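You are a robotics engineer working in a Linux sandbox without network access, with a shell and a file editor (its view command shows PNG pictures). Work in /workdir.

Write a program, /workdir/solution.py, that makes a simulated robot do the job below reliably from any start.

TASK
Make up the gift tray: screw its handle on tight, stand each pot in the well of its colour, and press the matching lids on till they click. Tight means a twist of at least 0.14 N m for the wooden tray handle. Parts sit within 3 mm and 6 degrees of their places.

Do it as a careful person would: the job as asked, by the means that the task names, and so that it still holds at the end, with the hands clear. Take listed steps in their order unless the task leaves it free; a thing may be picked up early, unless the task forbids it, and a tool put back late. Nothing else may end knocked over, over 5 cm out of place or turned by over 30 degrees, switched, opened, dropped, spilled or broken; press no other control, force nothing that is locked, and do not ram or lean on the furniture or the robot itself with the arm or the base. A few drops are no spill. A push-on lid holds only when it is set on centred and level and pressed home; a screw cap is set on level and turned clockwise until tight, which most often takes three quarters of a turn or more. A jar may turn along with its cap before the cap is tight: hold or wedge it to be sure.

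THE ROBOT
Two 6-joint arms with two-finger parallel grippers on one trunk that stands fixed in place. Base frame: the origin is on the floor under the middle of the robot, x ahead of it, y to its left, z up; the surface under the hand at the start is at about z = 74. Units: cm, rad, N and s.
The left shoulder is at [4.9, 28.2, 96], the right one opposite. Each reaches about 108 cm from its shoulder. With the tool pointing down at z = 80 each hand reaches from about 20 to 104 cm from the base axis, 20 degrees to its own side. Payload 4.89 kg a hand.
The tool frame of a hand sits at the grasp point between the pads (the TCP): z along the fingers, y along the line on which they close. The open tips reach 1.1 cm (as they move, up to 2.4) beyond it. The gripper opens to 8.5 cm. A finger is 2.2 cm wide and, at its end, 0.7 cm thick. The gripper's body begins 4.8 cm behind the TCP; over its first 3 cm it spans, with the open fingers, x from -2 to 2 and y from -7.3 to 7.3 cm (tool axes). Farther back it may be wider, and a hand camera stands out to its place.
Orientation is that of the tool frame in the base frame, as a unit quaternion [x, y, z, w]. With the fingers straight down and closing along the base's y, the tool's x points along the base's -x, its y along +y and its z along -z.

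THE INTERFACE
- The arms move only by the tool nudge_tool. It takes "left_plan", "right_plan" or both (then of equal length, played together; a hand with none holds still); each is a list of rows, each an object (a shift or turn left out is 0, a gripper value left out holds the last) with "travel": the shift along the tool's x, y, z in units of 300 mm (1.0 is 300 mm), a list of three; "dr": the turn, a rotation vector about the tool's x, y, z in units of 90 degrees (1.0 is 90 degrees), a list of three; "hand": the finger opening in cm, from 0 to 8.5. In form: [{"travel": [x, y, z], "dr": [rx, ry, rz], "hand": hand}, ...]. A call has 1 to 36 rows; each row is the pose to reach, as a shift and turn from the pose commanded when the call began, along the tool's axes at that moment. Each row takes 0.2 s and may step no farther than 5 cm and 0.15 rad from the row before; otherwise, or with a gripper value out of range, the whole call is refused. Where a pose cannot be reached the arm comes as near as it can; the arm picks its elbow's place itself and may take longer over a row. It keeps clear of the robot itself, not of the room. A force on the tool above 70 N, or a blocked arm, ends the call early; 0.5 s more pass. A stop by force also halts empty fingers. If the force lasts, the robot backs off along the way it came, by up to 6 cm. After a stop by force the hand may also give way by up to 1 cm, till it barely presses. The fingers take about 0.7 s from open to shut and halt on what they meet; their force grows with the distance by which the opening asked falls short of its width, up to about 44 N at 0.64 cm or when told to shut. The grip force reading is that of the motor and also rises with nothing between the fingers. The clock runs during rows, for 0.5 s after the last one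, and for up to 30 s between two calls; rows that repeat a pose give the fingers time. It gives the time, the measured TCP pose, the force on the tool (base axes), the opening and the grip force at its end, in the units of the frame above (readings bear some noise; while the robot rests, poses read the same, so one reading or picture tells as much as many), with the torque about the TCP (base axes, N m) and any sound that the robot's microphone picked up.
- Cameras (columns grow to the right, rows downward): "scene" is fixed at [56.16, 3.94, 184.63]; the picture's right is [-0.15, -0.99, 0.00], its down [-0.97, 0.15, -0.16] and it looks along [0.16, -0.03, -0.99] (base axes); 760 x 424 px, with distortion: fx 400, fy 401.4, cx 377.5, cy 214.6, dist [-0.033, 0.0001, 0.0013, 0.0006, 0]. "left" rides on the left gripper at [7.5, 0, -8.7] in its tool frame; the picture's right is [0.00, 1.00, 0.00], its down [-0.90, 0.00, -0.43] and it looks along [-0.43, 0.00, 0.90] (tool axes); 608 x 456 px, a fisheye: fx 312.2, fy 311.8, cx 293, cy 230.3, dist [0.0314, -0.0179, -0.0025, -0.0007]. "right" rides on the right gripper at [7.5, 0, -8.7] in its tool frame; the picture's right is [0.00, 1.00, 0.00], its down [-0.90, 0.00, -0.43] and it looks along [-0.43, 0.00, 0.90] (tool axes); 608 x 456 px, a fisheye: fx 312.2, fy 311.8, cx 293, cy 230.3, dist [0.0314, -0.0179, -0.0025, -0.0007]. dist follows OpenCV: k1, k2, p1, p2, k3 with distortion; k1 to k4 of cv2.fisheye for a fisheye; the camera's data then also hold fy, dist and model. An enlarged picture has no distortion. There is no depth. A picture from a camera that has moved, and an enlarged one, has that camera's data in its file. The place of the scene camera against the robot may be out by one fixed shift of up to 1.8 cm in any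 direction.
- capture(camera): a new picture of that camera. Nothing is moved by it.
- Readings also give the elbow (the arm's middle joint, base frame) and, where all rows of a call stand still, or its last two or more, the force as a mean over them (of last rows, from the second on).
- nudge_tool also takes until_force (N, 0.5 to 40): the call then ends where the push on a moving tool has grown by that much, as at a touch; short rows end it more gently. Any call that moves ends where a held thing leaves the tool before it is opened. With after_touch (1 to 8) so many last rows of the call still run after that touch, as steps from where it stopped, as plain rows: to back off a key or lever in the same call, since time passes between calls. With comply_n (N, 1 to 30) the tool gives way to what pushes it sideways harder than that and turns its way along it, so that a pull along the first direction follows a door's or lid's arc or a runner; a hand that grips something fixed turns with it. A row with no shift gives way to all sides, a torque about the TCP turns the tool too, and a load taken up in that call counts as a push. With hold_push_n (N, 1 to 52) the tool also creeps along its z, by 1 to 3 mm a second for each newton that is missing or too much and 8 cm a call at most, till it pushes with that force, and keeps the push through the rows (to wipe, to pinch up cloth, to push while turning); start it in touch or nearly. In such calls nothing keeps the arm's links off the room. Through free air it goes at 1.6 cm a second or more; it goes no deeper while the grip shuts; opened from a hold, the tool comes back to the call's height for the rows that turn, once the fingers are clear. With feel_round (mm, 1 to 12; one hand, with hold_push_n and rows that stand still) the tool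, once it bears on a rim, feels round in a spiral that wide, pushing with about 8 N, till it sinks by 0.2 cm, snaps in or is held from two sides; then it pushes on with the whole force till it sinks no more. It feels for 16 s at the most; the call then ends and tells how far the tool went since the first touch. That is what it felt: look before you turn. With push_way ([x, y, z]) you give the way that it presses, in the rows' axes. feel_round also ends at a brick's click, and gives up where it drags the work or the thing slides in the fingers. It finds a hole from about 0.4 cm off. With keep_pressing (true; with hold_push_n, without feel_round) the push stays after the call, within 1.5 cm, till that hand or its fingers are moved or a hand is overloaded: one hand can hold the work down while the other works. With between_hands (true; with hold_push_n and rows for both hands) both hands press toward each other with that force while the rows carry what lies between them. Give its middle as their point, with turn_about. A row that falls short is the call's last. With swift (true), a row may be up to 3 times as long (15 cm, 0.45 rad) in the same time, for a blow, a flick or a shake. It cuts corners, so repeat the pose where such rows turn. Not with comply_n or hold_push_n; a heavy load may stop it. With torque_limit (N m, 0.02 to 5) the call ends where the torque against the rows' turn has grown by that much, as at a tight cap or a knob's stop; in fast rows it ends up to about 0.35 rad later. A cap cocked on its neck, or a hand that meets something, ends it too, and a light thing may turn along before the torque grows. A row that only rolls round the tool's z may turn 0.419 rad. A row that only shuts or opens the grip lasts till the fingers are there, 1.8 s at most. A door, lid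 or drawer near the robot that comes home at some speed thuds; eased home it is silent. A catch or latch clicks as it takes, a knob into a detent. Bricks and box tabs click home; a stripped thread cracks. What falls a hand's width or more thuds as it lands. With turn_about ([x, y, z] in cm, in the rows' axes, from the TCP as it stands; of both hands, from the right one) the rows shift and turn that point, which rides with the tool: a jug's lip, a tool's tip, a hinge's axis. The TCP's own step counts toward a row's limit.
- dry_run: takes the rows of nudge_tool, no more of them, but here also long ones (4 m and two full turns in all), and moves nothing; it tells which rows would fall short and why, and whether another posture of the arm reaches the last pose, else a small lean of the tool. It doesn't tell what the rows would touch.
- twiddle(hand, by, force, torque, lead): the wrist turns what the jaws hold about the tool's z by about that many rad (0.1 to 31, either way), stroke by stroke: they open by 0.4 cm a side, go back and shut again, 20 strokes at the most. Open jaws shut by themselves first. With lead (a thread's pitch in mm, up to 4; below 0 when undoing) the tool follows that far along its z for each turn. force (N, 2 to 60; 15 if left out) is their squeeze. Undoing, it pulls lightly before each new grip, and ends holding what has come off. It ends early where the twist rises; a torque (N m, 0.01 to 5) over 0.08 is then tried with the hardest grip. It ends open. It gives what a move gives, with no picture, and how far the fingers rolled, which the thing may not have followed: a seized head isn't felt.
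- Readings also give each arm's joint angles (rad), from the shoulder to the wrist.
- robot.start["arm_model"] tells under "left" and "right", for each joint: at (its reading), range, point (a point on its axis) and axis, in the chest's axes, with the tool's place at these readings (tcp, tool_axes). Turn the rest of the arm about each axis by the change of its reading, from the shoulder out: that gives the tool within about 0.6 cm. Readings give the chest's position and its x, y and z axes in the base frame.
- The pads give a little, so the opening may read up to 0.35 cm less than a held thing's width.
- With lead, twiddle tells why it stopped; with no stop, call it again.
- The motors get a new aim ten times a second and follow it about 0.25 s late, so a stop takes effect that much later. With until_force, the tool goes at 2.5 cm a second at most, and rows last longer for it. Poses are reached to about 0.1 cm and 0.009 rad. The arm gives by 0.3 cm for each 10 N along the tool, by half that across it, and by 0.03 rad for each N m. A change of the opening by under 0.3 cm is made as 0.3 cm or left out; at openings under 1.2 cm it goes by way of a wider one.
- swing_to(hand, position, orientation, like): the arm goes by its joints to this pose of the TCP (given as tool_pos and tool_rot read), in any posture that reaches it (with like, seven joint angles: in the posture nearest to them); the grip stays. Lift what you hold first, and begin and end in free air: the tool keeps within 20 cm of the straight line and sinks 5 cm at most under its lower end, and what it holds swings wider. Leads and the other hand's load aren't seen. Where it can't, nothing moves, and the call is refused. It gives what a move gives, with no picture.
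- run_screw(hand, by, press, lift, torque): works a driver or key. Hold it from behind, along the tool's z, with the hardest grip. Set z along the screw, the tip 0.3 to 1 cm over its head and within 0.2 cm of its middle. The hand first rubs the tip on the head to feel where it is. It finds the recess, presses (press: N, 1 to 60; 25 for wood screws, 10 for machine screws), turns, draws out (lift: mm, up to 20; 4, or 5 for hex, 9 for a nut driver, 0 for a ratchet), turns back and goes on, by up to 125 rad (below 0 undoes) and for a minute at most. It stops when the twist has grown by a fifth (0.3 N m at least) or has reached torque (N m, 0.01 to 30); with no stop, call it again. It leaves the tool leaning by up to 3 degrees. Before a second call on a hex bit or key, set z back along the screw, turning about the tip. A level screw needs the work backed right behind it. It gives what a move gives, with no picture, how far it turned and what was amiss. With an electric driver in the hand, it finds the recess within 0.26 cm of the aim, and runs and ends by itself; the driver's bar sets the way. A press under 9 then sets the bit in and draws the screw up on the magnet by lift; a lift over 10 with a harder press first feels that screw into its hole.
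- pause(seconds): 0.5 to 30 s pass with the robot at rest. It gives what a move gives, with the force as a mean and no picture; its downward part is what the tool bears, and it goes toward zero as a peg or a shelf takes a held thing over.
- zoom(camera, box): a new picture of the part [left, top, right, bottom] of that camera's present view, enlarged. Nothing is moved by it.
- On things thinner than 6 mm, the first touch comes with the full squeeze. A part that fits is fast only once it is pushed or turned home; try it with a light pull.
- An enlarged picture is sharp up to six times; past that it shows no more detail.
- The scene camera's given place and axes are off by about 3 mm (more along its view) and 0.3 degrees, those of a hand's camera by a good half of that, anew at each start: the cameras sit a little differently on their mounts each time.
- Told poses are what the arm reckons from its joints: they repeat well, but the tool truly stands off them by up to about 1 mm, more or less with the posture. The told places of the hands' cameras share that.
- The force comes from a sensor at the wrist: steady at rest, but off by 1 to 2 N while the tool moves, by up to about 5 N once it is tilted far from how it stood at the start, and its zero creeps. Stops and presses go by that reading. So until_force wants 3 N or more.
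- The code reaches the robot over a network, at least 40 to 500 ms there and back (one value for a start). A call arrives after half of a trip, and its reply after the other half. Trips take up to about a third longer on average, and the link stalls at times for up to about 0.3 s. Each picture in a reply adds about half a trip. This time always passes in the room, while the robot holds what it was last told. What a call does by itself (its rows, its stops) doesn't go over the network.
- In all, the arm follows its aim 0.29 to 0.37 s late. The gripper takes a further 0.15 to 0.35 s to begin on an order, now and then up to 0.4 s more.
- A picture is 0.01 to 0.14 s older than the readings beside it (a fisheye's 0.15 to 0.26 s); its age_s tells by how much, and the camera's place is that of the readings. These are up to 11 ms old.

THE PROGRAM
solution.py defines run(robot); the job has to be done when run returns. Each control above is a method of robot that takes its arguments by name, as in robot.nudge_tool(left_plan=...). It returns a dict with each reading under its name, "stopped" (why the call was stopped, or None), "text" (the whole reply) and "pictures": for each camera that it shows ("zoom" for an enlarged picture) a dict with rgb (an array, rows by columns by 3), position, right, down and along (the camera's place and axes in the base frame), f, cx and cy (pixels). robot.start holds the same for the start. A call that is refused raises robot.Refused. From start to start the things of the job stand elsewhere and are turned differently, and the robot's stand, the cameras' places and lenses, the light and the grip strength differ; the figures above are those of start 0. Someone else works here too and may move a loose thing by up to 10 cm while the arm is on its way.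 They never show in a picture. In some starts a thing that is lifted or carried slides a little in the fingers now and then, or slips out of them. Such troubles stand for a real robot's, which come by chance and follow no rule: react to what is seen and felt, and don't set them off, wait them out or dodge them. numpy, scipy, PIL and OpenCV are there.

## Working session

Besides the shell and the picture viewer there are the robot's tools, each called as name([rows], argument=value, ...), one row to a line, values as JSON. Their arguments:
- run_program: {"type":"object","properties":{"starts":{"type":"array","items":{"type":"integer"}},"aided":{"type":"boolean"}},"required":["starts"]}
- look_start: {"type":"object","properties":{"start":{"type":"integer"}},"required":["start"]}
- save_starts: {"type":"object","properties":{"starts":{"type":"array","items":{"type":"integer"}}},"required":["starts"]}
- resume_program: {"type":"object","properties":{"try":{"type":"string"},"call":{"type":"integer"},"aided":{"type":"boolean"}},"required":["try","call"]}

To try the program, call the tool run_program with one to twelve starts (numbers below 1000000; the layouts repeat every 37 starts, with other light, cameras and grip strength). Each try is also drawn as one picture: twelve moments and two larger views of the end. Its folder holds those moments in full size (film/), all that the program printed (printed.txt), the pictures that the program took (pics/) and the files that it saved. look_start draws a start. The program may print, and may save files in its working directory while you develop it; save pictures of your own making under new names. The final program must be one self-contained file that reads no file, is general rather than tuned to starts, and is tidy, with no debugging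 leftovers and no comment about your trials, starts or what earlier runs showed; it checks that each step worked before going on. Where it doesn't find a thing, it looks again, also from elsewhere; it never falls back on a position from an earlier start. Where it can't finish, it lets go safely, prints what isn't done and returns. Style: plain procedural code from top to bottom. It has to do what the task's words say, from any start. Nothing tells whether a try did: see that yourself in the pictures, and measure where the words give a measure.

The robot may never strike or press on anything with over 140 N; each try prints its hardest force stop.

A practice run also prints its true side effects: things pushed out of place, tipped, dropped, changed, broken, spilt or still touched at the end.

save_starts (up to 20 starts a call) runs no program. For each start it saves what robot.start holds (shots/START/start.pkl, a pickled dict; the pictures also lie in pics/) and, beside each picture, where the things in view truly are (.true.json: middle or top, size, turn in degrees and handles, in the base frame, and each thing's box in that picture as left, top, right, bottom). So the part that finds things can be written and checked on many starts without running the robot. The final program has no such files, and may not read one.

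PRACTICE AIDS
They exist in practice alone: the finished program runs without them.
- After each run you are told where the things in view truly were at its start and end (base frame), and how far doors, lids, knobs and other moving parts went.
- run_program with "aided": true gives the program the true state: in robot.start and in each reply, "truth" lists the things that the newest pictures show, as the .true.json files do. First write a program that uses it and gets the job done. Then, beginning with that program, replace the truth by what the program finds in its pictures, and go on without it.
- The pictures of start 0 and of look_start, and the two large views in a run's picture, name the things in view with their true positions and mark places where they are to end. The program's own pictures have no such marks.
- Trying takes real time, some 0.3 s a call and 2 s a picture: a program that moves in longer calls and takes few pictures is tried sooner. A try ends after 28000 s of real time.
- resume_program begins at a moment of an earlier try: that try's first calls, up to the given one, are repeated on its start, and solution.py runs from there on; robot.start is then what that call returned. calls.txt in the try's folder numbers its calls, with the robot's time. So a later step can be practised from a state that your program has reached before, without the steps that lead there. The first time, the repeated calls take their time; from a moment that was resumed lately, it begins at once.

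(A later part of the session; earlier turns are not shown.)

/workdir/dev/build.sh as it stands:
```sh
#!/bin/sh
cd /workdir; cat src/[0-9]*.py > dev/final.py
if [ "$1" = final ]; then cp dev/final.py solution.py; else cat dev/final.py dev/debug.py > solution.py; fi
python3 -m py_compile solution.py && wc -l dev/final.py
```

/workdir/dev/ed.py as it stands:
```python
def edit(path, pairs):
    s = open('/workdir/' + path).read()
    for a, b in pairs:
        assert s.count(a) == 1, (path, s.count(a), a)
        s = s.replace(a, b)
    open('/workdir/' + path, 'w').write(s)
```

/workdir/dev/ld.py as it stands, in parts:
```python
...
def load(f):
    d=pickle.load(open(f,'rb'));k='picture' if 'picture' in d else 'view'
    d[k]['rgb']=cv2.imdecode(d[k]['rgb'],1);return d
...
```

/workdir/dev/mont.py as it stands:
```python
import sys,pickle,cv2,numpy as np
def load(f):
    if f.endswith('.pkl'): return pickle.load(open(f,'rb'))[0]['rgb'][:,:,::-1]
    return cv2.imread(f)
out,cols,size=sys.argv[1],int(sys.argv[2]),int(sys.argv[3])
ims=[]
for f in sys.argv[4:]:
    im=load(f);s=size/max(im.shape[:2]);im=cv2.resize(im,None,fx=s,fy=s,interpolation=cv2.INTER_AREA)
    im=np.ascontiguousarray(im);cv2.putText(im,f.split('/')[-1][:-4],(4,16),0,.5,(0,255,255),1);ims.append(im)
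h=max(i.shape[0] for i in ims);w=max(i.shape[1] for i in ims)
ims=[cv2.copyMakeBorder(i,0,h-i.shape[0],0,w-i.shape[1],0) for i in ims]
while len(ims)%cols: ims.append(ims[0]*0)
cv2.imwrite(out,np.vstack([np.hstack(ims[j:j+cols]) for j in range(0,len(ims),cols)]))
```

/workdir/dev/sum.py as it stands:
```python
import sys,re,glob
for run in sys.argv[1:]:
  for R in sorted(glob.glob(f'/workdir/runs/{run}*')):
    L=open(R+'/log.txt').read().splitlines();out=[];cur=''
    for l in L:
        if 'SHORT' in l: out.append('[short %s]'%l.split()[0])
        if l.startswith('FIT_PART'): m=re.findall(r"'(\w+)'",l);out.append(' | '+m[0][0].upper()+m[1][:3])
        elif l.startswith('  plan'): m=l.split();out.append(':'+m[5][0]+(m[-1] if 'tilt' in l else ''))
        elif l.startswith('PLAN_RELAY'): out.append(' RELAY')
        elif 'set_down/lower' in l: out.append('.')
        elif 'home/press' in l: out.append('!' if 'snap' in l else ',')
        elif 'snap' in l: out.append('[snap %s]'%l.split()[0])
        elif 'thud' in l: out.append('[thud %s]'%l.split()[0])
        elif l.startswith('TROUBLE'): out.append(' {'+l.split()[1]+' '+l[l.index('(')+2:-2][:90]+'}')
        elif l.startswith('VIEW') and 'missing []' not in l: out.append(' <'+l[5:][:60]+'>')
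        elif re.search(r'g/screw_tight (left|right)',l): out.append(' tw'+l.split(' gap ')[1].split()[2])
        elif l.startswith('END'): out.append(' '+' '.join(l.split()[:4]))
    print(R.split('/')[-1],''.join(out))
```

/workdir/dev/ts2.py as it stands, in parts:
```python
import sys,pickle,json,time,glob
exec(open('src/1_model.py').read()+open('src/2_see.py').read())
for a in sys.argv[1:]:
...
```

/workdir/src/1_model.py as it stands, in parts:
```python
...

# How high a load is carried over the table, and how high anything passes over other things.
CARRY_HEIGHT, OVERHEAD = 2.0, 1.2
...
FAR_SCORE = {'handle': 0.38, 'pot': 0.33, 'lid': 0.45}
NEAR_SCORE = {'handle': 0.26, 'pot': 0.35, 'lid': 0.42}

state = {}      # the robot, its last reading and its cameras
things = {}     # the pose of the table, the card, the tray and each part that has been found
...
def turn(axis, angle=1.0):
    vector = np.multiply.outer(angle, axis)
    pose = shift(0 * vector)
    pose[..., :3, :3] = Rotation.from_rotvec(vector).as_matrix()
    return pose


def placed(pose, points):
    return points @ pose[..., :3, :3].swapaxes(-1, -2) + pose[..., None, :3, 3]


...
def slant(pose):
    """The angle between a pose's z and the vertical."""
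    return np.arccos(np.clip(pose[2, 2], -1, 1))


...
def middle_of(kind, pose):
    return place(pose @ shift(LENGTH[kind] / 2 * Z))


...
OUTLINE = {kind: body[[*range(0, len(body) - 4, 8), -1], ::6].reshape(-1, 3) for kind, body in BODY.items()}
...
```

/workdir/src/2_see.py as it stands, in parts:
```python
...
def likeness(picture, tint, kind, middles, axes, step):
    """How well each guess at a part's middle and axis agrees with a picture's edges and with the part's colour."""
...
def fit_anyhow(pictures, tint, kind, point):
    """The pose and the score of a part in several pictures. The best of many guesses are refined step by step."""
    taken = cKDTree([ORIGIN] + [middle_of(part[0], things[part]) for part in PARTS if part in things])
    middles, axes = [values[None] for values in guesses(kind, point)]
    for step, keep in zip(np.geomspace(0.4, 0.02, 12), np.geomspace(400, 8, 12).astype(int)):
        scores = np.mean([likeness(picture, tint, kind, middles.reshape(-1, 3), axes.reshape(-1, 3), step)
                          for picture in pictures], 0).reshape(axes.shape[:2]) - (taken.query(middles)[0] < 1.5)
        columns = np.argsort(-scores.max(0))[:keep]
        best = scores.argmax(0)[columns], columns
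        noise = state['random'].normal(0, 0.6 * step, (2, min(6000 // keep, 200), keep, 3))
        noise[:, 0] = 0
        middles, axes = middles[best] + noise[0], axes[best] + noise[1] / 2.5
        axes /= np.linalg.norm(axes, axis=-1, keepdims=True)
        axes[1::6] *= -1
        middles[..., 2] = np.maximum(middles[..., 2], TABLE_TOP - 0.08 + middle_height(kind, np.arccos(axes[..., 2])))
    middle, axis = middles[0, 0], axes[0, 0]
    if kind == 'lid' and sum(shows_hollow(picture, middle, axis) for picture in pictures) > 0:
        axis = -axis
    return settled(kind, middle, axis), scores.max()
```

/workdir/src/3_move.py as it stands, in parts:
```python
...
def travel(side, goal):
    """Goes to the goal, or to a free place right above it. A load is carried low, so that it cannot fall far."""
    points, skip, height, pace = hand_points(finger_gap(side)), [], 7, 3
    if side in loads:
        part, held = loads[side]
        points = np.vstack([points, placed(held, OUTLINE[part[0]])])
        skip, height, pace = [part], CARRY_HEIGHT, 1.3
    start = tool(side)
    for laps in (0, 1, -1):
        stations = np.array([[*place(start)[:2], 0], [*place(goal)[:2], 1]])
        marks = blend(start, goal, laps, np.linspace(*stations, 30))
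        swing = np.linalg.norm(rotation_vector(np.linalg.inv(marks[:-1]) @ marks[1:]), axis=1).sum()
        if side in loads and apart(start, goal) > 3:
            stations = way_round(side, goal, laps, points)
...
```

View /workdir/runs/024_start7/f0063_handle.jpg

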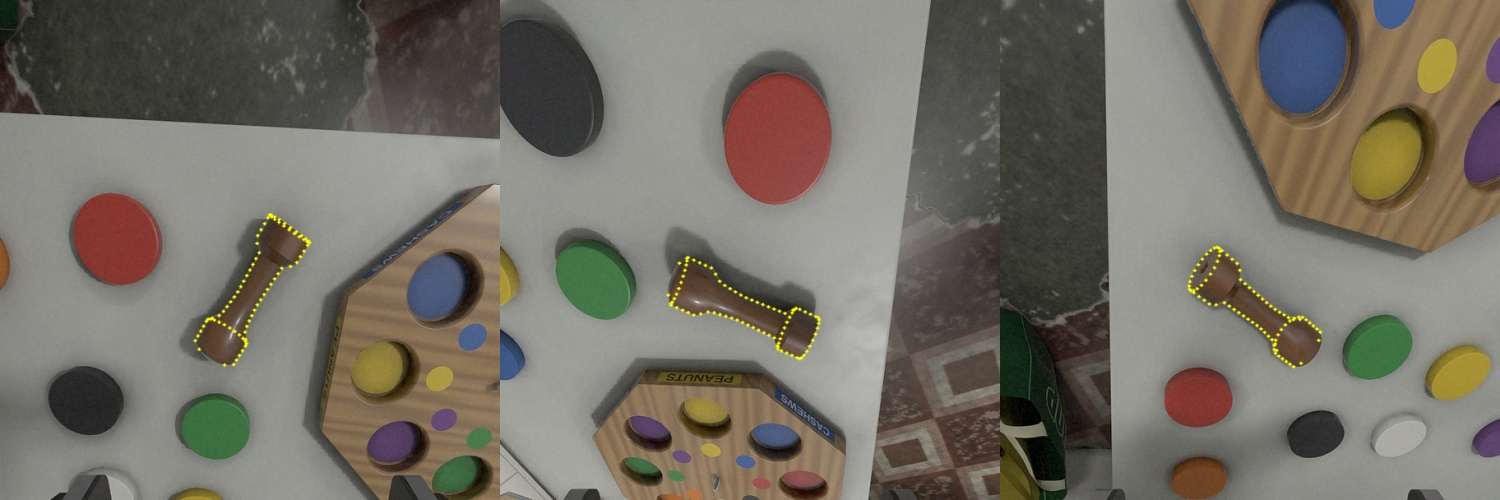

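```bash
cd /workdir; for R in runs/01[3-9]* runs/02[04]*; do [ -f $R/log.txt ] && awk -v r=$R '/^FIT_PART/{h=($0~/handle/)} h&&/see_load/{n++; if(n%3==0&&n<=6) print r, $2, $5, $9,$10,$11, "prev", p} h&&/see_load/&&n%3==0{} h&&/see_load/&&n%3==0{p=""} h&&/see_load/&&n%3==1{p=$5" "$9" "$10" "$11}' $R/log.txt; done | cut -c6-140 | head -40
```

```text
014_start0 #58 0.66 z[-0.008, 0.003, 1.0] prev 0.53 z[-0.001, 0.003, 1.0]
014_start0 #64 0.64 z[-0.004, -0.002, 1.0] prev 0.67 z[-0.007, -0.008, 1.0]
015_start1 #46 0.60 z[0.002, 0.048, 0.999] prev 0.59 z[0.001, 0.001, 1.0]
015_start2 #48 0.59 z[0.005, 0.003, 1.0] prev 0.57 z[0.005, 0.003, 1.0]
015_start3 #50 0.64 z[-0.022, 0.024, 0.999] prev 0.63 z[-0.001, -0.0, 1.0]
015_start4 #47 0.60 z[-0.004, 0.053, 0.999] prev 0.58 z[-0.006, 0.002, 1.0]
016_start3 #47 0.64 z[-0.013, 0.015, 1.0] prev 0.63 z[-0.004, 0.004, 1.0]
016_start5 #45 0.60 z[0.235, 0.011, 0.972] prev 0.38 z[0.003, -0.003, 1.0]
017_start12 #47 0.57 z[0.017, -0.006, 1.0] prev 0.53 z[-0.001, 0.001, 1.0]
017_start6 #45 0.43 z[0.135, -0.16, 0.978] prev 0.35 z[-0.002, -0.001, 1.0]
017_start6 #50 0.45 z[0.144, -0.157, 0.977] prev 0.42 z[0.004, 0.006, 1.0]
017_start7 #48 0.33 z[-0.05, 0.125, 0.991] prev 0.19 z[0.014, 0.003, 1.0]
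017_start7 #53 0.34 z[-0.123, 0.202, 0.972] prev 0.31 z[0.001, 0.003, 1.0]
017_start8 #50 0.61 z[-0.001, -0.011, 1.0] prev 0.58 z[-0.001, 0.001, 1.0]
018_start6 #44 0.58 z[0.026, -0.029, 0.999] prev 0.57 z[0.003, 0.002, 1.0]
018_start6 #47 0.59 z[-0.002, -0.007, 1.0] prev 0.56 z[-0.007, 0.0, 1.0]
018_start9 #46 0.62 z[0.008, -0.005, 1.0] prev 0.59 z[0.005, -0.002, 1.0]
018_start9 #86 0.51 z[-0.007, 0.004, 1.0] prev 0.46 z[-0.0, -0.004, 1.0]
019_start10 #45 0.62 z[-0.015, -0.009, 1.0] prev 0.60 z[-0.004, 0.001, 1.0]
019_start5 #44 0.62 z[-0.016, 0.002, 1.0] prev 0.58 z[-0.002, 0.003, 1.0]
020_start11 #55 0.59 z[0.003, 0.005, 1.0] prev 0.59 z[-0.006, 0.0, 1.0]
020_start11 #58 0.55 z[0.012, 0.001, 1.0] prev 0.55 z[0.002, -0.004, 1.0]
024_start12 #89 0.63 z[0.001, 0.005, 1.0] prev 0.58 z[0.001, 0.005, 1.0]
024_start12 #92 0.54 z[-0.012, 0.002, 1.0] prev 0.53 z[-0.008, -0.002, 1.0]
024_start7 #106 0.57 z[0.015, -0.011, 1.0] prev 0.55 z[0.009, 0.003, 1.0]
024_start7 #109 0.54 z[0.0, 0.006, 1.0] prev 0.52 z[0.002, 0.001, 1.0]
```

```bash
cd /workdir; python3 - <<'EOF'
import sys; sys.path.insert(0,'dev')
from ed import edit
edit('src/1_model.py', [("""# How high a load is carried""", """# The angles to which a held part may swing between the fingers by its own weight.
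SWINGS = {'handle': (-0.25, 0, 0.25), 'pot': (0,), 'lid': (0,)}

# How high a load is carried""")])
edit('src/3_move.py', [("        points = np.vstack([points, placed(held, OUTLINE[part[0]])])", "        points = np.vstack([points, *placed(turn(Y, SWINGS[part[0]]) @ held, OUTLINE[part[0]])])")])
edit('src/2_see.py', [("""        scores = np.mean([likeness(picture, tint, kind, middles.reshape(-1, 3), axes.reshape(-1, 3), step)
                          for picture in pictures], 0).reshape(axes.shape[:2]) - (taken.query(middles)[0] < 1.5)
""", """        doubts = (taken.query(middles)[0] < 1.5) + 0.12 * (kind == 'pot') * (axes[..., 2] < -0.5)
        scores = np.mean([likeness(picture, tint, kind, middles.reshape(-1, 3), axes.reshape(-1, 3), step)
                          for picture in pictures], 0).reshape(doubts.shape) - doubts
""")])
EOF
dev/build.sh; cat dev/st5.py; cat > dev/refit.py <<'EOF'
import sys,pickle,numpy as np,cv2
sys.path.insert(0,'/workdir/dev'); import final as F
from multiprocessing import Pool
def one(f):
    d=pickle.load(open(f,'rb')); F.things.clear(); F.things.update(d['things']); F.state.update(d['state'],random=np.random.default_rng(1))
    pics=[dict(p,rgb=cv2.imdecode(p['rgb'],1)) for p in d['pics']]
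    pose,score=F.fit_anyhow(pics,d['tint'],d['kind'],d['point'])
    return '%s %s was %.2f %s sl %.0f | now %.2f %s sl %.0f'%(f[-26:],d['part'][1],d['score'],np.round(F.middle_of(d['kind'],d['pose']),1),np.degrees(F.slant(d['pose'])),score,np.round(F.middle_of(d['kind'],pose),1),np.degrees(F.slant(pose)))
for l in Pool(4).map(one,sys.argv[1:]): print(l)
EOF
nproc; cd /workdir; OMP_NUM_THREADS=1 python3 dev/refit.py runs/024_start7/f0{367,376,391,415,480,600,747,755}_pot.pk
```

```text
1335 dev/final.py
import sys,os
src=open('/workdir/dev/st1.py').read()
exec(open('/workdir/dev/ld.py').read()); exec(src[src.index('def load_stray'):src.index("if __name__")])
def _tilt(g): return None if g is None else 'tilt %.0f%s' % (np.degrees(np.arccos(-g[2, 2])) * np.sign(g[2, 0]), ' ends' * bool(abs(g[2, 1]) > .5))
state.update(random=np.random.default_rng(0),offset={s:ORIGIN for s in SIDES},reading={**{s+'_tool_pos':np.array([36,46*k,102.]) for s,k in SIDES.items()},**{s+'_tool_rot':[0,1,0,0] for s in SIDES}})
for f in sys.argv[1:]:
    d=load_stray(f); part=tuple(f[:-3].split('_')[-2:]); t0=time.time(); things.pop(part,None)
    for o in PARTS:   # the earlier strays of the experiment are taken away
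        if o[0]==part[0] and o in things and apart(things[o],things['tray'])<16: del things[o]
    pose,score=fit_anyhow(d['pics'],tint_of_(d,part) if 0 else tint_of(d,part),part[0],d['point']); things[part]=pose
    print(f.split('/')[1],part,'score %.2f'%score,middle_of(part[0],pose),'slant %.0f'%np.degrees(slant(pose)),'%.0fs'%(time.time()-t0),flush=True)
    for k in range(4):
        t0=time.time(); plans=[(*way_to_seat(part,things[part]),None)]
        if plans[0][0]>12: plans.append(plan_relay(part))
        c,side,g,spot=min(plans,key=lambda p:p[0])
        print('     cost %.1f'%c,side,_tilt(g),'' if g is None else 'tool lean %.0f'%np.degrees(np.pi-slant(things[part]@g)),None if spot is None else (place(spot),round(np.degrees(slant(spot)))),'%.0fs'%(time.time()-t0),flush=True)
        if spot is None: break
        things[part]=shift([*place(spot)[:2],74]) if abs(slant(spot)-ON_EDGE)<.01 else spot
2
ns/024_start7/f0367_pot.pk red was 0.33 [ 64.1 -10.6  77.1] sl 161 | now 0.22 [ 64.3 -11.   77.1] sl 29
ns/024_start7/f0376_pot.pk red was 0.36 [ 64.2 -10.7  77.9] sl 169 | now 0.24 [ 64.2 -10.7  77.8] sl 169
ns/024_start7/f0391_pot.pk red was 0.36 [ 64.2 -10.7  77.8] sl 169 | now 0.24 [ 64.2 -10.6  77.7] sl 169
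ns/024_start7/f0415_pot.pk red was 0.37 [ 64.6 -11.   77.3] sl 161 | now 0.25 [ 64.7 -11.   77.3] sl 161
ns/024_start7/f0480_pot.pk red was 0.37 [ 64.7 -11.   77.3] sl 162 | now 0.25 [ 64.7 -11.   77.3] sl 162
ns/024_start7/f0600_pot.pk red was 0.37 [ 64.7 -11.   77.1] sl 161 | now 0.25 [ 64.7 -11.   77.1] sl 161
ns/024_start7/f0747_pot.pk red was 0.34 [ 64.4 -11.5  77. ] sl 148 | now 0.24 [ 64.3 -10.9  76.9] sl 24
ns/024_start7/f0755_pot.pk red was 0.37 [ 64.5 -11.   77.2] sl 160 | now 0.26 [ 64.5 -11.   77.2] sl 162
```

```bash
cd /workdir; sed -i "s/NEAR_SCORE = {'handle': 0.26, 'pot': 0.35,/NEAR_SCORE = {'handle': 0.26, 'pot': 0.33,/" src/1_model.py; dev/build.sh; rm -rf old/src_v3; cp -r src old/src_v3; df -h /workdir | tail -1
```

```text
1335 dev/final.py
/dev/vda        252G  4.6G   77G   6% /
```

run_program(starts=[13,14,15,16,17,18])

```text
start 13: the program ran to its end; ended at 1142 s after 467 calls; force stops 0; side effects: none; picture: runs/025_start13/film.png
truly, at the start (base frame, cm): wooden gift tray middle [81.7, -4.5, 75.7], turned -88.0 degrees; red band pot middle [76.9, 26.8, 76.1], turned -6.0 degrees; blue band pot middle [90.3, 14.1, 76.1], turned 111.0 degrees; yellow band pot middle [99.6, 18.6, 76.1], turned 149.0 degrees; purple band pot middle [62.1, 18.9, 76.1], turned -5.0 degrees; green band pot middle [69.8, 31.3, 76.1], turned 109.0 degrees; orange band pot middle [62.7, 8.3, 76.1], turned -170.0 degrees; white band pot middle [85.5, 29.9, 76.1], turned -153.0 degrees; black band pot middle [73.1, 15.4, 76.1], turned -39.0 degrees; red pot lid middle [64.2, -15.9, 74.6], turned -176.0 degrees; blue pot lid middle [96.7, -43.3, 74.6], turned 73.0 degrees; yellow pot lid middle [76.1, -43.4, 74.6], turned 143.0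 degrees; purple pot lid middle [83.4, -27.9, 74.6], turned -80.0 degrees; green pot lid middle [65.0, -43.5, 74.6], turned -67.0 degrees; orange pot lid middle [91.7, -25.3, 74.6], turned 84.0 degrees; white pot lid middle [72.8, -34.8, 74.6], turned -81.0 degrees
truly, at the end (base frame, cm): wooden gift tray middle [82.0, -4.8, 75.7], turned -88.0 degrees; red band pot middle [73.6, -5.1, 76.8], turned -28.0 degrees; blue band pot middle [76.1, -10.9, 76.8], turned 72.0 degrees; yellow band pot middle [82.2, -13.3, 76.8], turned 151.0 degrees; purple band pot middle [88.2, -10.5, 76.8], turned -75.0 degrees; green band pot middle [90.3, -4.5, 76.8], turned 131.0 degrees; orange band pot middle [87.7, 1.4, 76.8], turned 131.0 degrees; white band pot middle [81.7, 3.6, 76.8], turned 141.0 degrees; black band pot middle [75.9, 0.9, 76.8], turned -97.0 degrees; red pot lid middle [73.6, -5.1, 78.6], turned -162.0 degrees; blue pot lid middle [76.1, -10.9, 78.6], turned 42.0 degrees; yellow pot lid middle [82.2, -13.3, 78.6], turned -88.0 degrees; purple pot lid middle [88.2, -10.5, 78.6], turned -175.0 degrees; green pot lid middle [90.3, -4.5, 78.6], turned -122.0 degrees; orange pot lid middle [87.7, 1.4, 78.6], turned 135.0 degrees; white pot lid middle [81.7, 3.6, 78.6], turned -104.0 degrees
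Trying again: the orange lid is not where it was
The gift tray is made up.

start 14: the program ran to its end; ended at 1210 s after 463 calls; force stops 0; side effects: none; picture: runs/025_start14/film.png
truly, at the start (base frame, cm): wooden gift tray middle [82.7, 7.8, 75.7], turned -93.0 degrees; red band pot middle [93.4, 44.3, 76.1], turned -44.0 degrees; blue band pot middle [65.2, 33.7, 76.1], turned 61.0 degrees; yellow band pot middle [87.7, 34.0, 76.1], turned 60.0 degrees; purple band pot middle [61.1, 44.2, 76.1], turned 58.0 degrees; green band pot middle [77.6, 33.3, 76.1], turned -99.0 degrees; orange band pot middle [70.7, 45.0, 76.1], turned -102.0 degrees; white band pot middle [90.0, 26.0, 76.1], turned -36.0 degrees; black band pot middle [64.5, 21.9, 76.1], turned -22.0 degrees; red pot lid middle [63.9, 1.1, 74.6], turned -169.0 degrees; blue pot lid middle [68.2, -19.4, 74.6], turned 84.0 degrees; yellow pot lid middle [74.4, -10.5, 74.6], turned 158.0 degrees; purple pot lid middle [103.8, -23.4, 74.6], turned 4.0 degrees; green pot lid middle [64.4, -8.0, 74.6], turned -136.0 degrees; orange pot lid middle [83.8, -11.8, 74.6], turned 3.0 degrees; white pot lid middle [87.2, -19.9, 74.6], turned -85.0 degrees
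truly, at the end (base frame, cm): wooden gift tray middle [82.9, 7.6, 75.7], turned -93.0 degrees; red band pot middle [74.4, 8.1, 76.8], turned -122.0 degrees; blue band pot middle [76.5, 2.0, 76.8], turned -5.0 degrees; yellow band pot middle [82.5, -0.9, 76.8], turned 130.0 degrees; purple band pot middle [88.7, 1.4, 76.8], turned 70.0 degrees; green band pot middle [91.3, 7.2, 76.8], turned -161.0 degrees; orange band pot middle [89.0, 13.3, 76.8], turned -29.0 degrees; white band pot middle [83.4, 16.1, 76.8], turned -94.0 degrees; black band pot middle [77.3, 13.9, 76.8], turned -76.0 degrees; red pot lid middle [74.4, 8.1, 78.6], turned -90.0 degrees; blue pot lid middle [76.5, 2.0, 78.6], turned 26.0 degrees; yellow pot lid middle [82.5, -0.9, 78.6], turned -108.0 degrees; purple pot lid middle [88.7, 1.4, 78.6], turned 47.0 degrees; green pot lid middle [91.3, 7.2, 78.6], turned -82.0 degrees; orange pot lid middle [89.0, 13.3, 78.6], turned 61.0 degrees; white pot lid middle [83.4, 16.1, 78.6], turned -95.0 degrees
Trying again: the red lid is not where it was
The gift tray is made up.

start 15: the program ran to its end; ended at 1115 s after 473 calls; force stops 0; side effects: none; picture: runs/025_start15/film.png
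truly, at the start (base frame, cm): wooden gift tray middle [80.5, -1.5, 75.7], turned -90.0 degrees; red band pot middle [84.2, 17.8, 76.1], turned -32.0 degrees; blue band pot middle [64.0, -5.5, 76.1], turned 175.0 degrees; yellow band pot middle [61.9, 13.3, 76.1], turned -4.0 degrees; purple band pot middle [67.8, 37.7, 76.1], turned 169.0 degrees; green band pot middle [72.9, 20.8, 76.1], turned 96.0 degrees; orange band pot middle [63.8, 26.4, 76.1], turned -124.0 degrees; white band pot middle [80.6, 28.2, 76.1], turned -145.0 degrees; black band pot middle [78.2, 36.8, 76.1], turned -7.0 degrees; red pot lid middle [85.0, -40.5, 74.6], turned 109.0 degrees; blue pot lid middle [98.8, -25.0, 74.6], turned 171.0 degrees; yellow pot lid middle [75.6, -19.0, 74.6], turned -167.0 degrees; purple pot lid middle [85.6, -28.8, 74.6], turned 174.0 degrees; green pot lid middle [62.8, -18.0, 74.6], turned -97.0 degrees; orange pot lid middle [65.8, -26.0, 74.6], turned 168.0 degrees; white pot lid middle [87.4, -19.9, 74.6], turned -116.0 degrees
truly, at the end (base frame, cm): wooden gift tray middle [80.5, -1.5, 75.7], turned -90.0 degrees; red band pot middle [72.1, -1.4, 76.8], turned -31.0 degrees; blue band pot middle [74.5, -7.4, 76.8], turned 147.0 degrees; yellow band pot middle [80.4, -10.0, 76.8], turned -27.0 degrees; purple band pot middle [86.3, -7.5, 76.8], turned 151.0 degrees; green band pot middle [88.9, -1.4, 76.8], turned 92.0 degrees; orange band pot middle [86.4, 4.5, 76.8], turned -47.0 degrees; white band pot middle [80.4, 6.9, 76.8], turned 151.0 degrees; black band pot middle [74.4, 4.5, 76.8], turned -75.0 degrees; red pot lid middle [72.1, -1.4, 78.6], turned 81.0 degrees; blue pot lid middle [74.5, -7.4, 78.6], turned 114.0 degrees; yellow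 pot lid middle [80.4, -10.0, 78.6], turned -179.0 degrees; purple pot lid middle [86.3, -7.5, 78.6], turned 146.0 degrees; green pot lid middle [88.9, -1.4, 78.6], turned 126.0 degrees; orange pot lid middle [86.4, 4.5, 78.6], turned -136.0 degrees; white pot lid middle [80.4, 6.9, 78.6], turned -152.0 degrees
Trying again: the red pot slipped out of the fingers
The gift tray is made up.

start 16: the program ran to its end; ended at 998 s after 443 calls; force stops 0; side effects: none; picture: runs/025_start16/film.png
truly, at the start (base frame, cm): wooden gift tray middle [82.6, -0.4, 75.7], turned -98.0 degrees; red band pot middle [62.4, 7.3, 76.1], turned 73.0 degrees; blue band pot middle [94.5, 22.0, 76.1], turned -11.0 degrees; yellow band pot middle [68.2, 31.2, 76.1], turned -77.0 degrees; purple band pot middle [64.2, 38.4, 76.1], turned -103.0 degrees; green band pot middle [76.9, 32.8, 76.1], turned 108.0 degrees; orange band pot middle [75.7, 23.1, 76.1], turned 56.0 degrees; white band pot middle [92.0, 33.4, 76.1], turned 173.0 degrees; black band pot middle [67.6, 22.7, 76.1], turned -142.0 degrees; red pot lid middle [67.3, -29.8, 74.6], turned 57.0 degrees; blue pot lid middle [90.5, -36.0, 74.6], turned 42.0 degrees; yellow pot lid middle [81.3, -24.7, 74.6], turned 56.0 degrees; purple pot lid middle [90.1, -23.2, 74.6], turned -101.0 degrees; green pot lid middle [63.4, -5.7, 74.6], turned -24.0 degrees; orange pot lid middle [61.9, -38.9, 74.6], turned -160.0 degrees; white pot lid middle [66.5, -19.1, 74.6], turned 87.0 degrees
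truly, at the end (base frame, cm): wooden gift tray middle [82.5, -0.4, 75.7], turned -98.0 degrees; red band pot middle [74.0, 1.0, 76.8], turned 22.0 degrees; blue band pot middle [75.7, -5.5, 76.8], turned 2.0 degrees; yellow band pot middle [81.2, -8.7, 76.8], turned 96.0 degrees; purple band pot middle [87.4, -7.2, 76.8], turned -107.0 degrees; green band pot middle [90.8, -1.5, 76.8], turned -143.0 degrees; orange band pot middle [89.4, 4.7, 76.8], turned 144.0 degrees; white band pot middle [83.6, 7.9, 76.8], turned 107.0 degrees; black band pot middle [77.4, 6.4, 76.8], turned 151.0 degrees; red pot lid middle [74.0, 1.0, 78.6], turned 21.0 degrees; blue pot lid middle [75.7, -5.5, 78.6], turned 14.0 degrees; yellow pot lid middle [81.2, -8.7, 78.6], turned 17.0 degrees; purple pot lid middle [87.4, -7.2, 78.6], turned -68.0 degrees; green pot lid middle [90.8, -1.5, 78.6], turned 101.0 degrees; orange pot lid middle [89.4, 4.7, 78.6], turned -12.0 degrees; white pot lid middle [83.6, 7.9, 78.6], turned -176.0 degrees
The gift tray is made up.

start 17: the program ran to its end; ended at 1253 s after 488 calls; force stops 0; side effects: none; picture: runs/025_start17/film.png
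truly, at the start (base frame, cm): wooden gift tray middle [83.3, 2.3, 75.7], turned -89.0 degrees; red band pot middle [65.9, 2.1, 76.1], turned -166.0 degrees; blue band pot middle [69.6, 21.7, 76.1], turned 133.0 degrees; yellow band pot middle [66.0, 39.9, 76.1], turned -43.0 degrees; purple band pot middle [83.7, 42.7, 76.1], turned 14.0 degrees; green band pot middle [73.8, 29.8, 76.1], turned 176.0 degrees; orange band pot middle [65.3, 30.1, 76.1], turned 56.0 degrees; white band pot middle [83.5, 22.5, 76.1], turned 48.0 degrees; black band pot middle [93.2, 22.3, 76.1], turned -74.0 degrees; red pot lid middle [66.5, -24.7, 74.6], turned -140.0 degrees; blue pot lid middle [84.4, -16.8, 74.6], turned -164.0 degrees; yellow pot lid middle [65.6, -6.7, 74.6], turned 160.0 degrees; purple pot lid middle [100.7, -24.0, 74.6], turned -163.0 degrees; green pot lid middle [62.9, -14.9, 74.6], turned 6.0 degrees; orange pot lid middle [75.1, -20.9, 74.6], turned 166.0 degrees; white pot lid middle [65.3, -33.9, 74.6], turned -165.0 degrees
truly, at the end (base frame, cm): wooden gift tray middle [83.4, 2.4, 75.7], turned -89.0 degrees; red band pot middle [75.1, 2.2, 76.8], turned 152.0 degrees; blue band pot middle [77.5, -3.7, 76.8], turned -133.0 degrees; yellow band pot middle [83.7, -6.1, 76.8], turned 142.0 degrees; green band pot middle [91.9, 2.7, 76.8], turned 5.0 degrees; orange band pot middle [89.4, 8.6, 76.8], turned -79.0 degrees; white band pot middle [83.4, 10.8, 76.8], turned -11.0 degrees; black band pot middle [77.4, 8.3, 76.8], turned -132.0 degrees; red pot lid middle [75.1, 2.2, 78.6], turned -62.0 degrees; blue pot lid middle [77.5, -3.7, 78.6], turned 137.0 degrees; yellow pot lid middle [83.7, -6.1, 78.6], turned 162.0 degrees; purple pot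 lid middle [89.6, -3.4, 78.6], turned -105.0 degrees; green pot lid middle [91.9, 2.7, 78.6], turned 55.0 degrees; orange pot lid middle [89.4, 8.6, 78.6], turned 164.0 degrees; white pot lid middle [83.4, 10.8, 78.6], turned -67.0 degrees; black pot lid middle [77.4, 8.3, 78.6], turned 99.0 degrees
Trying again: the wooden handle is not where it was
The gift tray is made up.

start 18: the program ran to its end; ended at 1163 s after 524 calls; force stops 0; side effects: none; picture: runs/025_start18/film.png
truly, at the start (base frame, cm): wooden gift tray middle [86.5, 7.7, 75.7], turned -93.0 degrees; red band pot middle [89.0, 34.1, 76.1], turned 17.0 degrees; blue band pot middle [77.6, 38.9, 76.1], turned -68.0 degrees; yellow band pot middle [78.2, 25.6, 76.1], turned -146.0 degrees; purple band pot middle [79.0, 48.3, 76.1], turned -178.0 degrees; green band pot middle [96.7, 35.9, 76.1], turned 32.0 degrees; orange band pot middle [67.1, 13.4, 76.1], turned 170.0 degrees; white band pot middle [93.2, 26.0, 76.1], turned -75.0 degrees; black band pot middle [91.3, 44.4, 76.1], turned -99.0 degrees; red pot lid middle [68.6, -3.1, 74.6], turned -177.0 degrees; blue pot lid middle [100.3, -13.5, 74.6], turned -72.0 degrees; yellow pot lid middle [82.3, -14.9, 74.6], turned 173.0 degrees; purple pot lid middle [95.2, -22.7, 74.6], turned -27.0 degrees; green pot lid middle [74.3, -11.7, 74.6], turned -178.0 degrees; orange pot lid middle [91.4, -11.7, 74.6], turned -79.0 degrees; white pot lid middle [72.9, -29.3, 74.6], turned -74.0 degrees
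truly, at the end (base frame, cm): wooden gift tray middle [86.5, 7.8, 75.7], turned -92.0 degrees; red band pot middle [78.1, 8.1, 76.8], turned -17.0 degrees; blue band pot middle [80.2, 2.0, 76.8], turned -133.0 degrees; yellow band pot middle [86.1, -0.7, 76.8], turned -119.0 degrees; purple band pot middle [92.1, 1.4, 76.8], turned -173.0 degrees; green band pot middle [95.0, 7.2, 76.8], turned -34.0 degrees; orange band pot middle [92.8, 13.4, 76.8], turned -101.0 degrees; white band pot middle [86.9, 16.1, 76.8], turned -128.0 degrees; black band pot middle [80.9, 14.0, 76.8], turned -169.0 degrees; red pot lid middle [78.1, 8.1, 78.6], turned -174.0 degrees; blue pot lid middle [80.2, 2.0, 78.6], turned -106.0 degrees; yellow pot lid middle [86.1, -0.7, 78.6], turned -165.0 degrees; purple pot lid middle [92.1, 1.4, 78.6], turned 3.0 degrees; green pot lid middle [95.0, 7.2, 78.6], turned -156.0 degrees; orange pot lid middle [92.8, 13.4, 78.6], turned -104.0 degrees; white pot lid middle [86.9, 16.1, 78.6], turned -45.0 degrees
Trying again: the white lid is not where it was
Trying again: the white lid is not where it was
Trying again: the white lid is not where it was
The gift tray is made up.
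```

```bash
cd /workdir; python3 dev/sum.py 025; grep -E "FOUND|TROUBLE" runs/025_start1[3-8]/log.txt | cut -c6-170; sed -n "/FIT_PART ('lid', 'white')/,/FIT_PART ('lid', 'orange')/p" runs/025_start18/log.txt | grep -E "match|plan|PICK" | cut -c1-160
```

```text
025_start13  | Hwoo:r-65. tw12.008 tw12.008 tw1.606 tw0.0 | Ppur:r-0. | Pyel:l30. | Pblu:l8. | Pred:l-0. | Pbla:l-0. | Pwhi:l-0. | Pora:l8. | Pgre:r30. | Lpur:r8.,,! | Lyel:r-0.,! | Lblu:r-8.,,! | Lred:l-0.,,! | Lbla:r-0.,,! | Lwhi:r-0.,,! | Lora:r-15 {#396 the orange lid is not where it was} | Lora:r-15.,! | Lgre:r30.,! END real 1139 1141.6
025_start14  | Hwoo:r-55. tw12.008 tw12.008 tw3.421 tw0.087 | Ppur:l-8. | Pyel:l-0. | Pblu:l-0. | Pred:l-0.. | Pbla:l-0. | Pwhi:l-0. | Pora:l-0. | Pgre:l-8. | Lpur:r30.,! | Lyel:l-0.! | Lblu:r-0.,,! | Lred:l-0 {#305 the red lid is not where it was} | Lred:l-0.,,! | Lbla:l-15.,,! | Lwhi:r-22.,,! | Lora:l-15.,! | Lgre:l30.,! END real 1198 1209.8
025_start15  | Hwoo:r-55. tw12.008 tw12.008 tw2.653 tw0.0 | Ppur:l-15. | Pyel:r-0. | Pblu:r-0. | Pred:l-0 {#151 the red pot slipped out of the fingers} | Pred:l-0. | Pbla:l-0. | Pwhi:l-0. | Pora:l-0. | Pgre:r-8. | Lpur:r-0.,,! | Lyel:r-0.,! | Lblu:r-15.,! | Lred:r-0.,! | Lbla:r-0.,! | Lwhi:r-0.,! | Lora:l-8.,! | Lgre:r30.,! END real 1054 1114.5
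025_start16  | Hwoo:r-55.. tw12.008 tw12.008 tw0.663 tw0.0 | Ppur:l-15. | Pyel:l15. | Pblu:l-8. | Pred:l-0. | Pbla:l-0. | Pwhi:l-0. | Pora:l-8. | Pgre:l15. | Lpur:r-8.,,! | Lyel:r-0.,,! | Lblu:r-0.,,! | Lred:r-0.,,! | Lbla:r-0.,! | Lwhi:l-0.,! | Lora:r22.,,! | Lgre:r30.,! END real 1010 998.1
025_start17  | Hwoo:r-55 {#48 the wooden handle is not where it was} | Hwoo:N:l-55. tw12.008 tw12.008 tw1.396 tw0.0 | Ppur:l-15. | Pyel:l15. | Pblu:l-0. | Pred:l-0. | Pbla:l-0. | Pwhi:l-0. | Pora:l8. | Pgre:l30. | Lpur:r30.,! | Lyel:r-0.,,! | Lblu:r-0.,,! | Lred:r-0.,,! | Lbla:r-0.,! | Lwhi:r30.,! | Lora:l-22.,,! | Lgre:l30.,! END real 1186 1252.8
025_start18  | Hwoo:r-55... tw12.008 tw12.008 tw1.414 tw0.105 | Ppur:l-15. | Pyel:l-8. | Pblu:l-0. | Pred:l-0. | Pbla:l-0. | Pwhi:l-0. | Pora:l-8. | Pgre:l-15. | Lpur:r-22.,! | Lyel:r-8.,,! | Lblu:r-22.,! | Lred:l-0.,! | Lbla:l-8.,,! | Lwhi:l-22 {#369 the white lid is not where it was} | Lwhi:l-22 {#397 the white lid is not where it was} | Lwhi:l-22 {#424 the white lid is not where it was} | Lora:l30.,,! | Lgre:l30.,! | Lwhi:l-22.,! END real 1183 1162.5
025_start13/log.txt:FOUND #42 handle score 0.51 [83.71, -40.56, 75.57] slant 89 [] 12s
025_start13/log.txt:TROUBLE #396 in pick_up RuntimeError('the orange lid is not where it was')
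025_start13/log.txt:FOUND #413 lid score 0.63 [93.4, -34.13, 74.61] slant 0 [] 4s
025_start14/log.txt:FOUND #41 handle score 0.53 [80.67, -30.87, 75.57] slant 89 [] 10s
025_start14/log.txt:TROUBLE #305 in pick_up RuntimeError('the red lid is not where it was')
025_start14/log.txt:FOUND #322 lid score 0.68 [62.71, 7.01, 74.61] slant 0 [] 4s
025_start15/log.txt:FOUND #42 handle score 0.51 [102.06, -34.06, 75.57] slant 89 [] 11s
025_start15/log.txt:TROUBLE #151 in set_down RuntimeError('the red pot slipped out of the fingers')
025_start15/log.txt:FOUND #167 pot score 0.57 [67.82, 9.68, 76.12] slant 0 [] 9s
025_start16/log.txt:FOUND #42 handle score 0.55 [60.25, -16.9, 75.57] slant 89 [] 10s
025_start17/log.txt:FOUND #44 handle score 0.52 [87.71, -31.47, 75.57] slant 89 [] 7s
025_start17/log.txt:TROUBLE #48 in pick_up RuntimeError('the wooden handle is not where it was')
025_start17/log.txt:FOUND #65 handle score 0.51 [96.68, -27.46, 75.57] slant 89 [] 6s
025_start17/log.txt:FOUND #92 handle score 0.51 [64.81, 12.69, 75.57] slant 89 [] 7s
025_start18/log.txt:FOUND #45 handle score 0.53 [82.32, -27.45, 75.57] slant 89 [] 9s
025_start18/log.txt:TROUBLE #369 in pick_up RuntimeError('the white lid is not where it was')
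025_start18/log.txt:FOUND #387 lid score 0.64 [72.8, -29.41, 74.61] slant 0 [] 4s
025_start18/log.txt:TROUBLE #397 in pick_up RuntimeError('the white lid is not where it was')
025_start18/log.txt:FOUND #414 lid score 0.65 [72.81, -29.38, 74.61] slant 0 [] 4s
025_start18/log.txt:TROUBLE #424 in pick_up RuntimeError('the white lid is not where it was')
025_start18/log.txt:FOUND #441 lid score 0.65 [72.82, -29.39, 74.61] slant 0 [] 4s
  plan ('lid', 'white') cost 3.6 left tilt -22
PICK_UP left ('lid', 'white') real 864
  match #366 see_part score 0.52 [72.85, -29.44, 74.0] z[0.0, 0.0, 1.0] moved [0.07, 0.54, 0.0] 0.0s
  match #369 see_part score 0.28 [73.03, -29.55, 74.0] z[0.0, 0.0, 1.0] moved [0.18, -0.11, 0.0] 0.0s
  plan ('lid', 'white') cost 3.4 left tilt -22
PICK_UP left ('lid', 'white') real 909
  match #394 see_part score 0.46 [72.87, -29.44, 74.0] z[0.0, 0.0, 1.0] moved [0.07, -0.04, 0.0] 0.0s
  match #397 see_part score 0.28 [72.89, -29.51, 74.0] z[0.0, 0.0, 1.0] moved [0.02, -0.06, 0.0] 0.0s
  plan ('lid', 'white') cost 3.4 left tilt -22
PICK_UP left ('lid', 'white') real 954
  match #421 see_part score 0.47 [72.85, -29.45, 74.0] z[0.0, 0.0, 1.0] moved [0.03, -0.07, 0.0] 0.0s
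  match #424 see_part score 0.27 [73.03, -29.55, 74.0] z[0.0, 0.0, 1.0] moved [0.18, -0.09, 0.0] 0.0s
  plan ('lid', 'white') cost 3.3 left tilt -22
PICK_UP left ('lid', 'white') real 1122
  match #498 see_part score 0.50 [72.87, -29.45, 74.0] z[0.0, 0.0, 1.0] moved [0.05, -0.06, 0.0] 0.0s
  match #501 see_part score 0.29 [73.02, -29.55, 74.0] z[0.0, 0.0, 1.0] moved [0.15, -0.1, 0.0] 0.0s
  match #507 see_load score 0.46 [89.08, 15.46, 81.85] z[-0.0, -0.003, 1.0] moved [-0.11, -0.0, -0.04] 0.0s
  match #507 see_load score 0.57 [88.94, 15.5, 81.98] z[-0.0, -0.003, 1.0] moved [-0.25, 0.04, 0.09] 0.0s
  match #507 see_load score 0.57 [88.98, 15.48, 81.95] z[-0.005, -0.002, 1.0] moved [-0.21, 0.01, 0.06] 0.3s
  match #507 see_part score 0.71 [86.84, 15.97, 74.73] z[0.0, 0.0, 1.0] moved [-0.1, -0.15, 0.0] 0.0s
  match #513 check_seat score 0.68 [86.79, 15.96, 78.26] z[0.0, 0.0, 1.0] moved [-0.05, -0.02, 0.14] 0.0s
```

```bash
cd /workdir; python3 dev/mont.py tmp/a.png 2 700 runs/025_start18/m0366*.jpg runs/025_start18/m0369*.jpg; for s in 18 16; do sed -n "/FIT_PART ('handle'/,/SCREW_TIGHT/p" runs/025_start$s/log.txt | grep -E "match|lower" | cut -c1-150; done
```

```text
  match #49 see_part score 0.61 [81.21, -22.57, 75.51] z[0.227, -0.974, 0.012] moved [-0.0, 0.04, 0.0] 0.1s
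  #51 112.0 pick_up/lower/follow right [83.47, -31.64, 76.74] F [0.4, 0.1, -0.3] gap 4.8 0.1   
  match #52 see_part score 0.65 [81.23, -22.59, 75.51] z[0.227, -0.974, 0.012] moved [0.02, -0.02, 0.0] 0.1s
  match #58 see_load score 0.58 [86.43, 7.6, 79.86] z[-0.001, 0.003, 1.0] moved [-0.01, 0.02, -0.01] 0.0s
  match #58 see_load score 0.59 [86.54, 7.58, 79.85] z[-0.001, 0.003, 1.0] moved [0.1, 0.0, -0.03] 0.1s
  match #58 see_load score 0.59 [86.51, 7.59, 79.85] z[0.014, 0.001, 1.0] moved [0.07, 0.01, -0.02] 1.1s
  match #58 see_tray score 0.62 [86.44, 7.52, 76.0] z[0.0, 0.0, 1.0] moved [-0.02, -0.04, 0.0] 0.1s
  #60 134.5 set_down/lower/follow right [85.3, 7.67, 86.53] F [-1.4, -0.5, 0.8] gap 3.19 22.0   stopped in row 8 (right hand): the force on the tool c
  match #62 see_load score 0.59 [86.42, 7.61, 79.9] z[-0.003, -0.004, 1.0] moved [0.03, -0.0, 0.04] 0.0s
  match #62 see_load score 0.59 [86.52, 7.6, 79.85] z[-0.003, -0.004, 1.0] moved [0.13, -0.01, -0.01] 0.1s
  match #62 see_load score 0.61 [86.59, 7.59, 79.8] z[-0.012, -0.003, 1.0] moved [0.2, -0.02, -0.07] 1.2s
  match #62 see_tray score 0.63 [86.45, 7.54, 76.0] z[0.0, 0.0, 1.0] moved [0.02, 0.01, 0.0] 0.1s
  #63 140.1 set_down/lower/follow right [85.17, 7.73, 86.69] F [-0.8, -0.6, 2.3] gap 3.19 22.5   stopped in row 7 (right hand): the force on the tool 
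  match #66 see_load score 0.58 [86.5, 7.5, 79.86] z[-0.005, 0.006, 1.0] moved [0.01, 0.03, 0.01] 0.0s
  match #66 see_load score 0.57 [86.61, 7.47, 79.81] z[-0.005, 0.006, 1.0] moved [0.12, 0.0, -0.04] 0.1s
  match #66 see_load score 0.60 [86.61, 7.48, 79.82] z[-0.026, 0.008, 1.0] moved [0.12, 0.02, -0.02] 1.2s
  match #66 see_tray score 0.62 [86.45, 7.55, 76.0] z[0.0, 0.0, 1.0] moved [0.0, 0.01, 0.0] 0.1s
  #69 149.4 set_down/lower/follow right [85.39, 7.69, 85.71] F [-1.1, -0.6, 1.9] gap 3.19 22.7   stopped in row 12 (right hand): the force on the tool
  match #70 see_load score 0.57 [86.55, 7.52, 76.38] z[-0.006, -0.003, 1.0] moved [-0.06, -0.08, -0.08] 0.0s
  match #70 see_load score 0.56 [86.55, 7.52, 76.38] z[-0.006, -0.003, 1.0] moved [-0.07, -0.08, -0.08] 0.1s
  match #70 see_load score 0.57 [86.52, 7.52, 76.4] z[0.012, -0.005, 1.0] moved [-0.1, -0.07, -0.06] 1.2s
  match #73 check_seat score 0.62 [86.54, 7.54, 76.34] z[0.0, 0.0, 1.0] moved [0.09, -0.01, 0.34] 0.1s
  match #45 see_part score 0.58 [63.89, -13.35, 75.51] z[-0.722, -0.692, 0.012] moved [0.05, 0.15, 0.0] 0.2s
  #47 105.3 pick_up/lower/follow right [57.1, -19.77, 76.74] F [-0.9, -2.2, 0.6] gap 4.79 0.0   
  match #48 see_part score 0.61 [63.88, -13.35, 75.51] z[-0.722, -0.692, 0.012] moved [-0.02, 0.0, 0.0] 0.1s
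  match #53 see_load score 0.54 [82.61, -0.4, 79.85] z[0.001, 0.003, 1.0] moved [-0.01, 0.0, -0.01] 0.0s
  match #53 see_load score 0.56 [82.67, -0.45, 79.8] z[0.001, 0.003, 1.0] moved [0.06, -0.04, -0.07] 0.1s
  match #53 see_load score 0.55 [82.66, -0.44, 79.82] z[0.007, -0.002, 1.0] moved [0.05, -0.03, -0.04] 1.2s
  match #53 see_tray score 0.59 [82.73, -0.49, 76.0] z[0.0, 0.0, 1.0] moved [0.07, -0.06, 0.0] 0.1s
  #55 123.5 set_down/lower/follow right [81.73, 0.26, 86.56] F [0.3, -3.3, 0.4] gap 3.2 35.7   stopped in row 7 (right hand): the force on the tool ch
  match #57 see_load score 0.55 [82.77, -0.46, 79.87] z[-0.003, -0.006, 1.0] moved [-0.03, -0.02, -0.01] 0.0s
  match #57 see_load score 0.56 [82.87, -0.52, 79.81] z[-0.003, -0.006, 1.0] moved [0.07, -0.09, -0.07] 0.1s
  match #57 see_load score 0.57 [82.87, -0.51, 79.81] z[0.003, -0.011, 1.0] moved [0.07, -0.07, -0.07] 1.6s
  match #57 see_tray score 0.61 [82.72, -0.58, 76.0] z[0.0, 0.0, 1.0] moved [-0.02, -0.08, 0.0] 0.2s
  #59 130.7 set_down/lower/follow right [81.56, 0.29, 85.74] F [0.9, -3.0, 1.2] gap 3.2 35.7   stopped in row 12 (right hand): the force on the tool c
  match #60 see_load score 0.55 [82.55, -0.54, 76.48] z[0.001, 0.003, 1.0] moved [-0.01, -0.01, 0.0] 0.0s
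  match #60 see_load score 0.55 [82.55, -0.54, 76.48] z[0.001, 0.003, 1.0] moved [-0.01, -0.01, 0.0] 0.1s
  match #60 see_load score 0.56 [82.53, -0.53, 76.48] z[0.012, -0.005, 1.0] moved [-0.03, 0.0, -0.0] 1.2s
  match #63 check_seat score 0.59 [82.64, -0.58, 76.44] z[0.0, 0.0, 1.0] moved [-0.08, -0.01, 0.44] 0.1s
```

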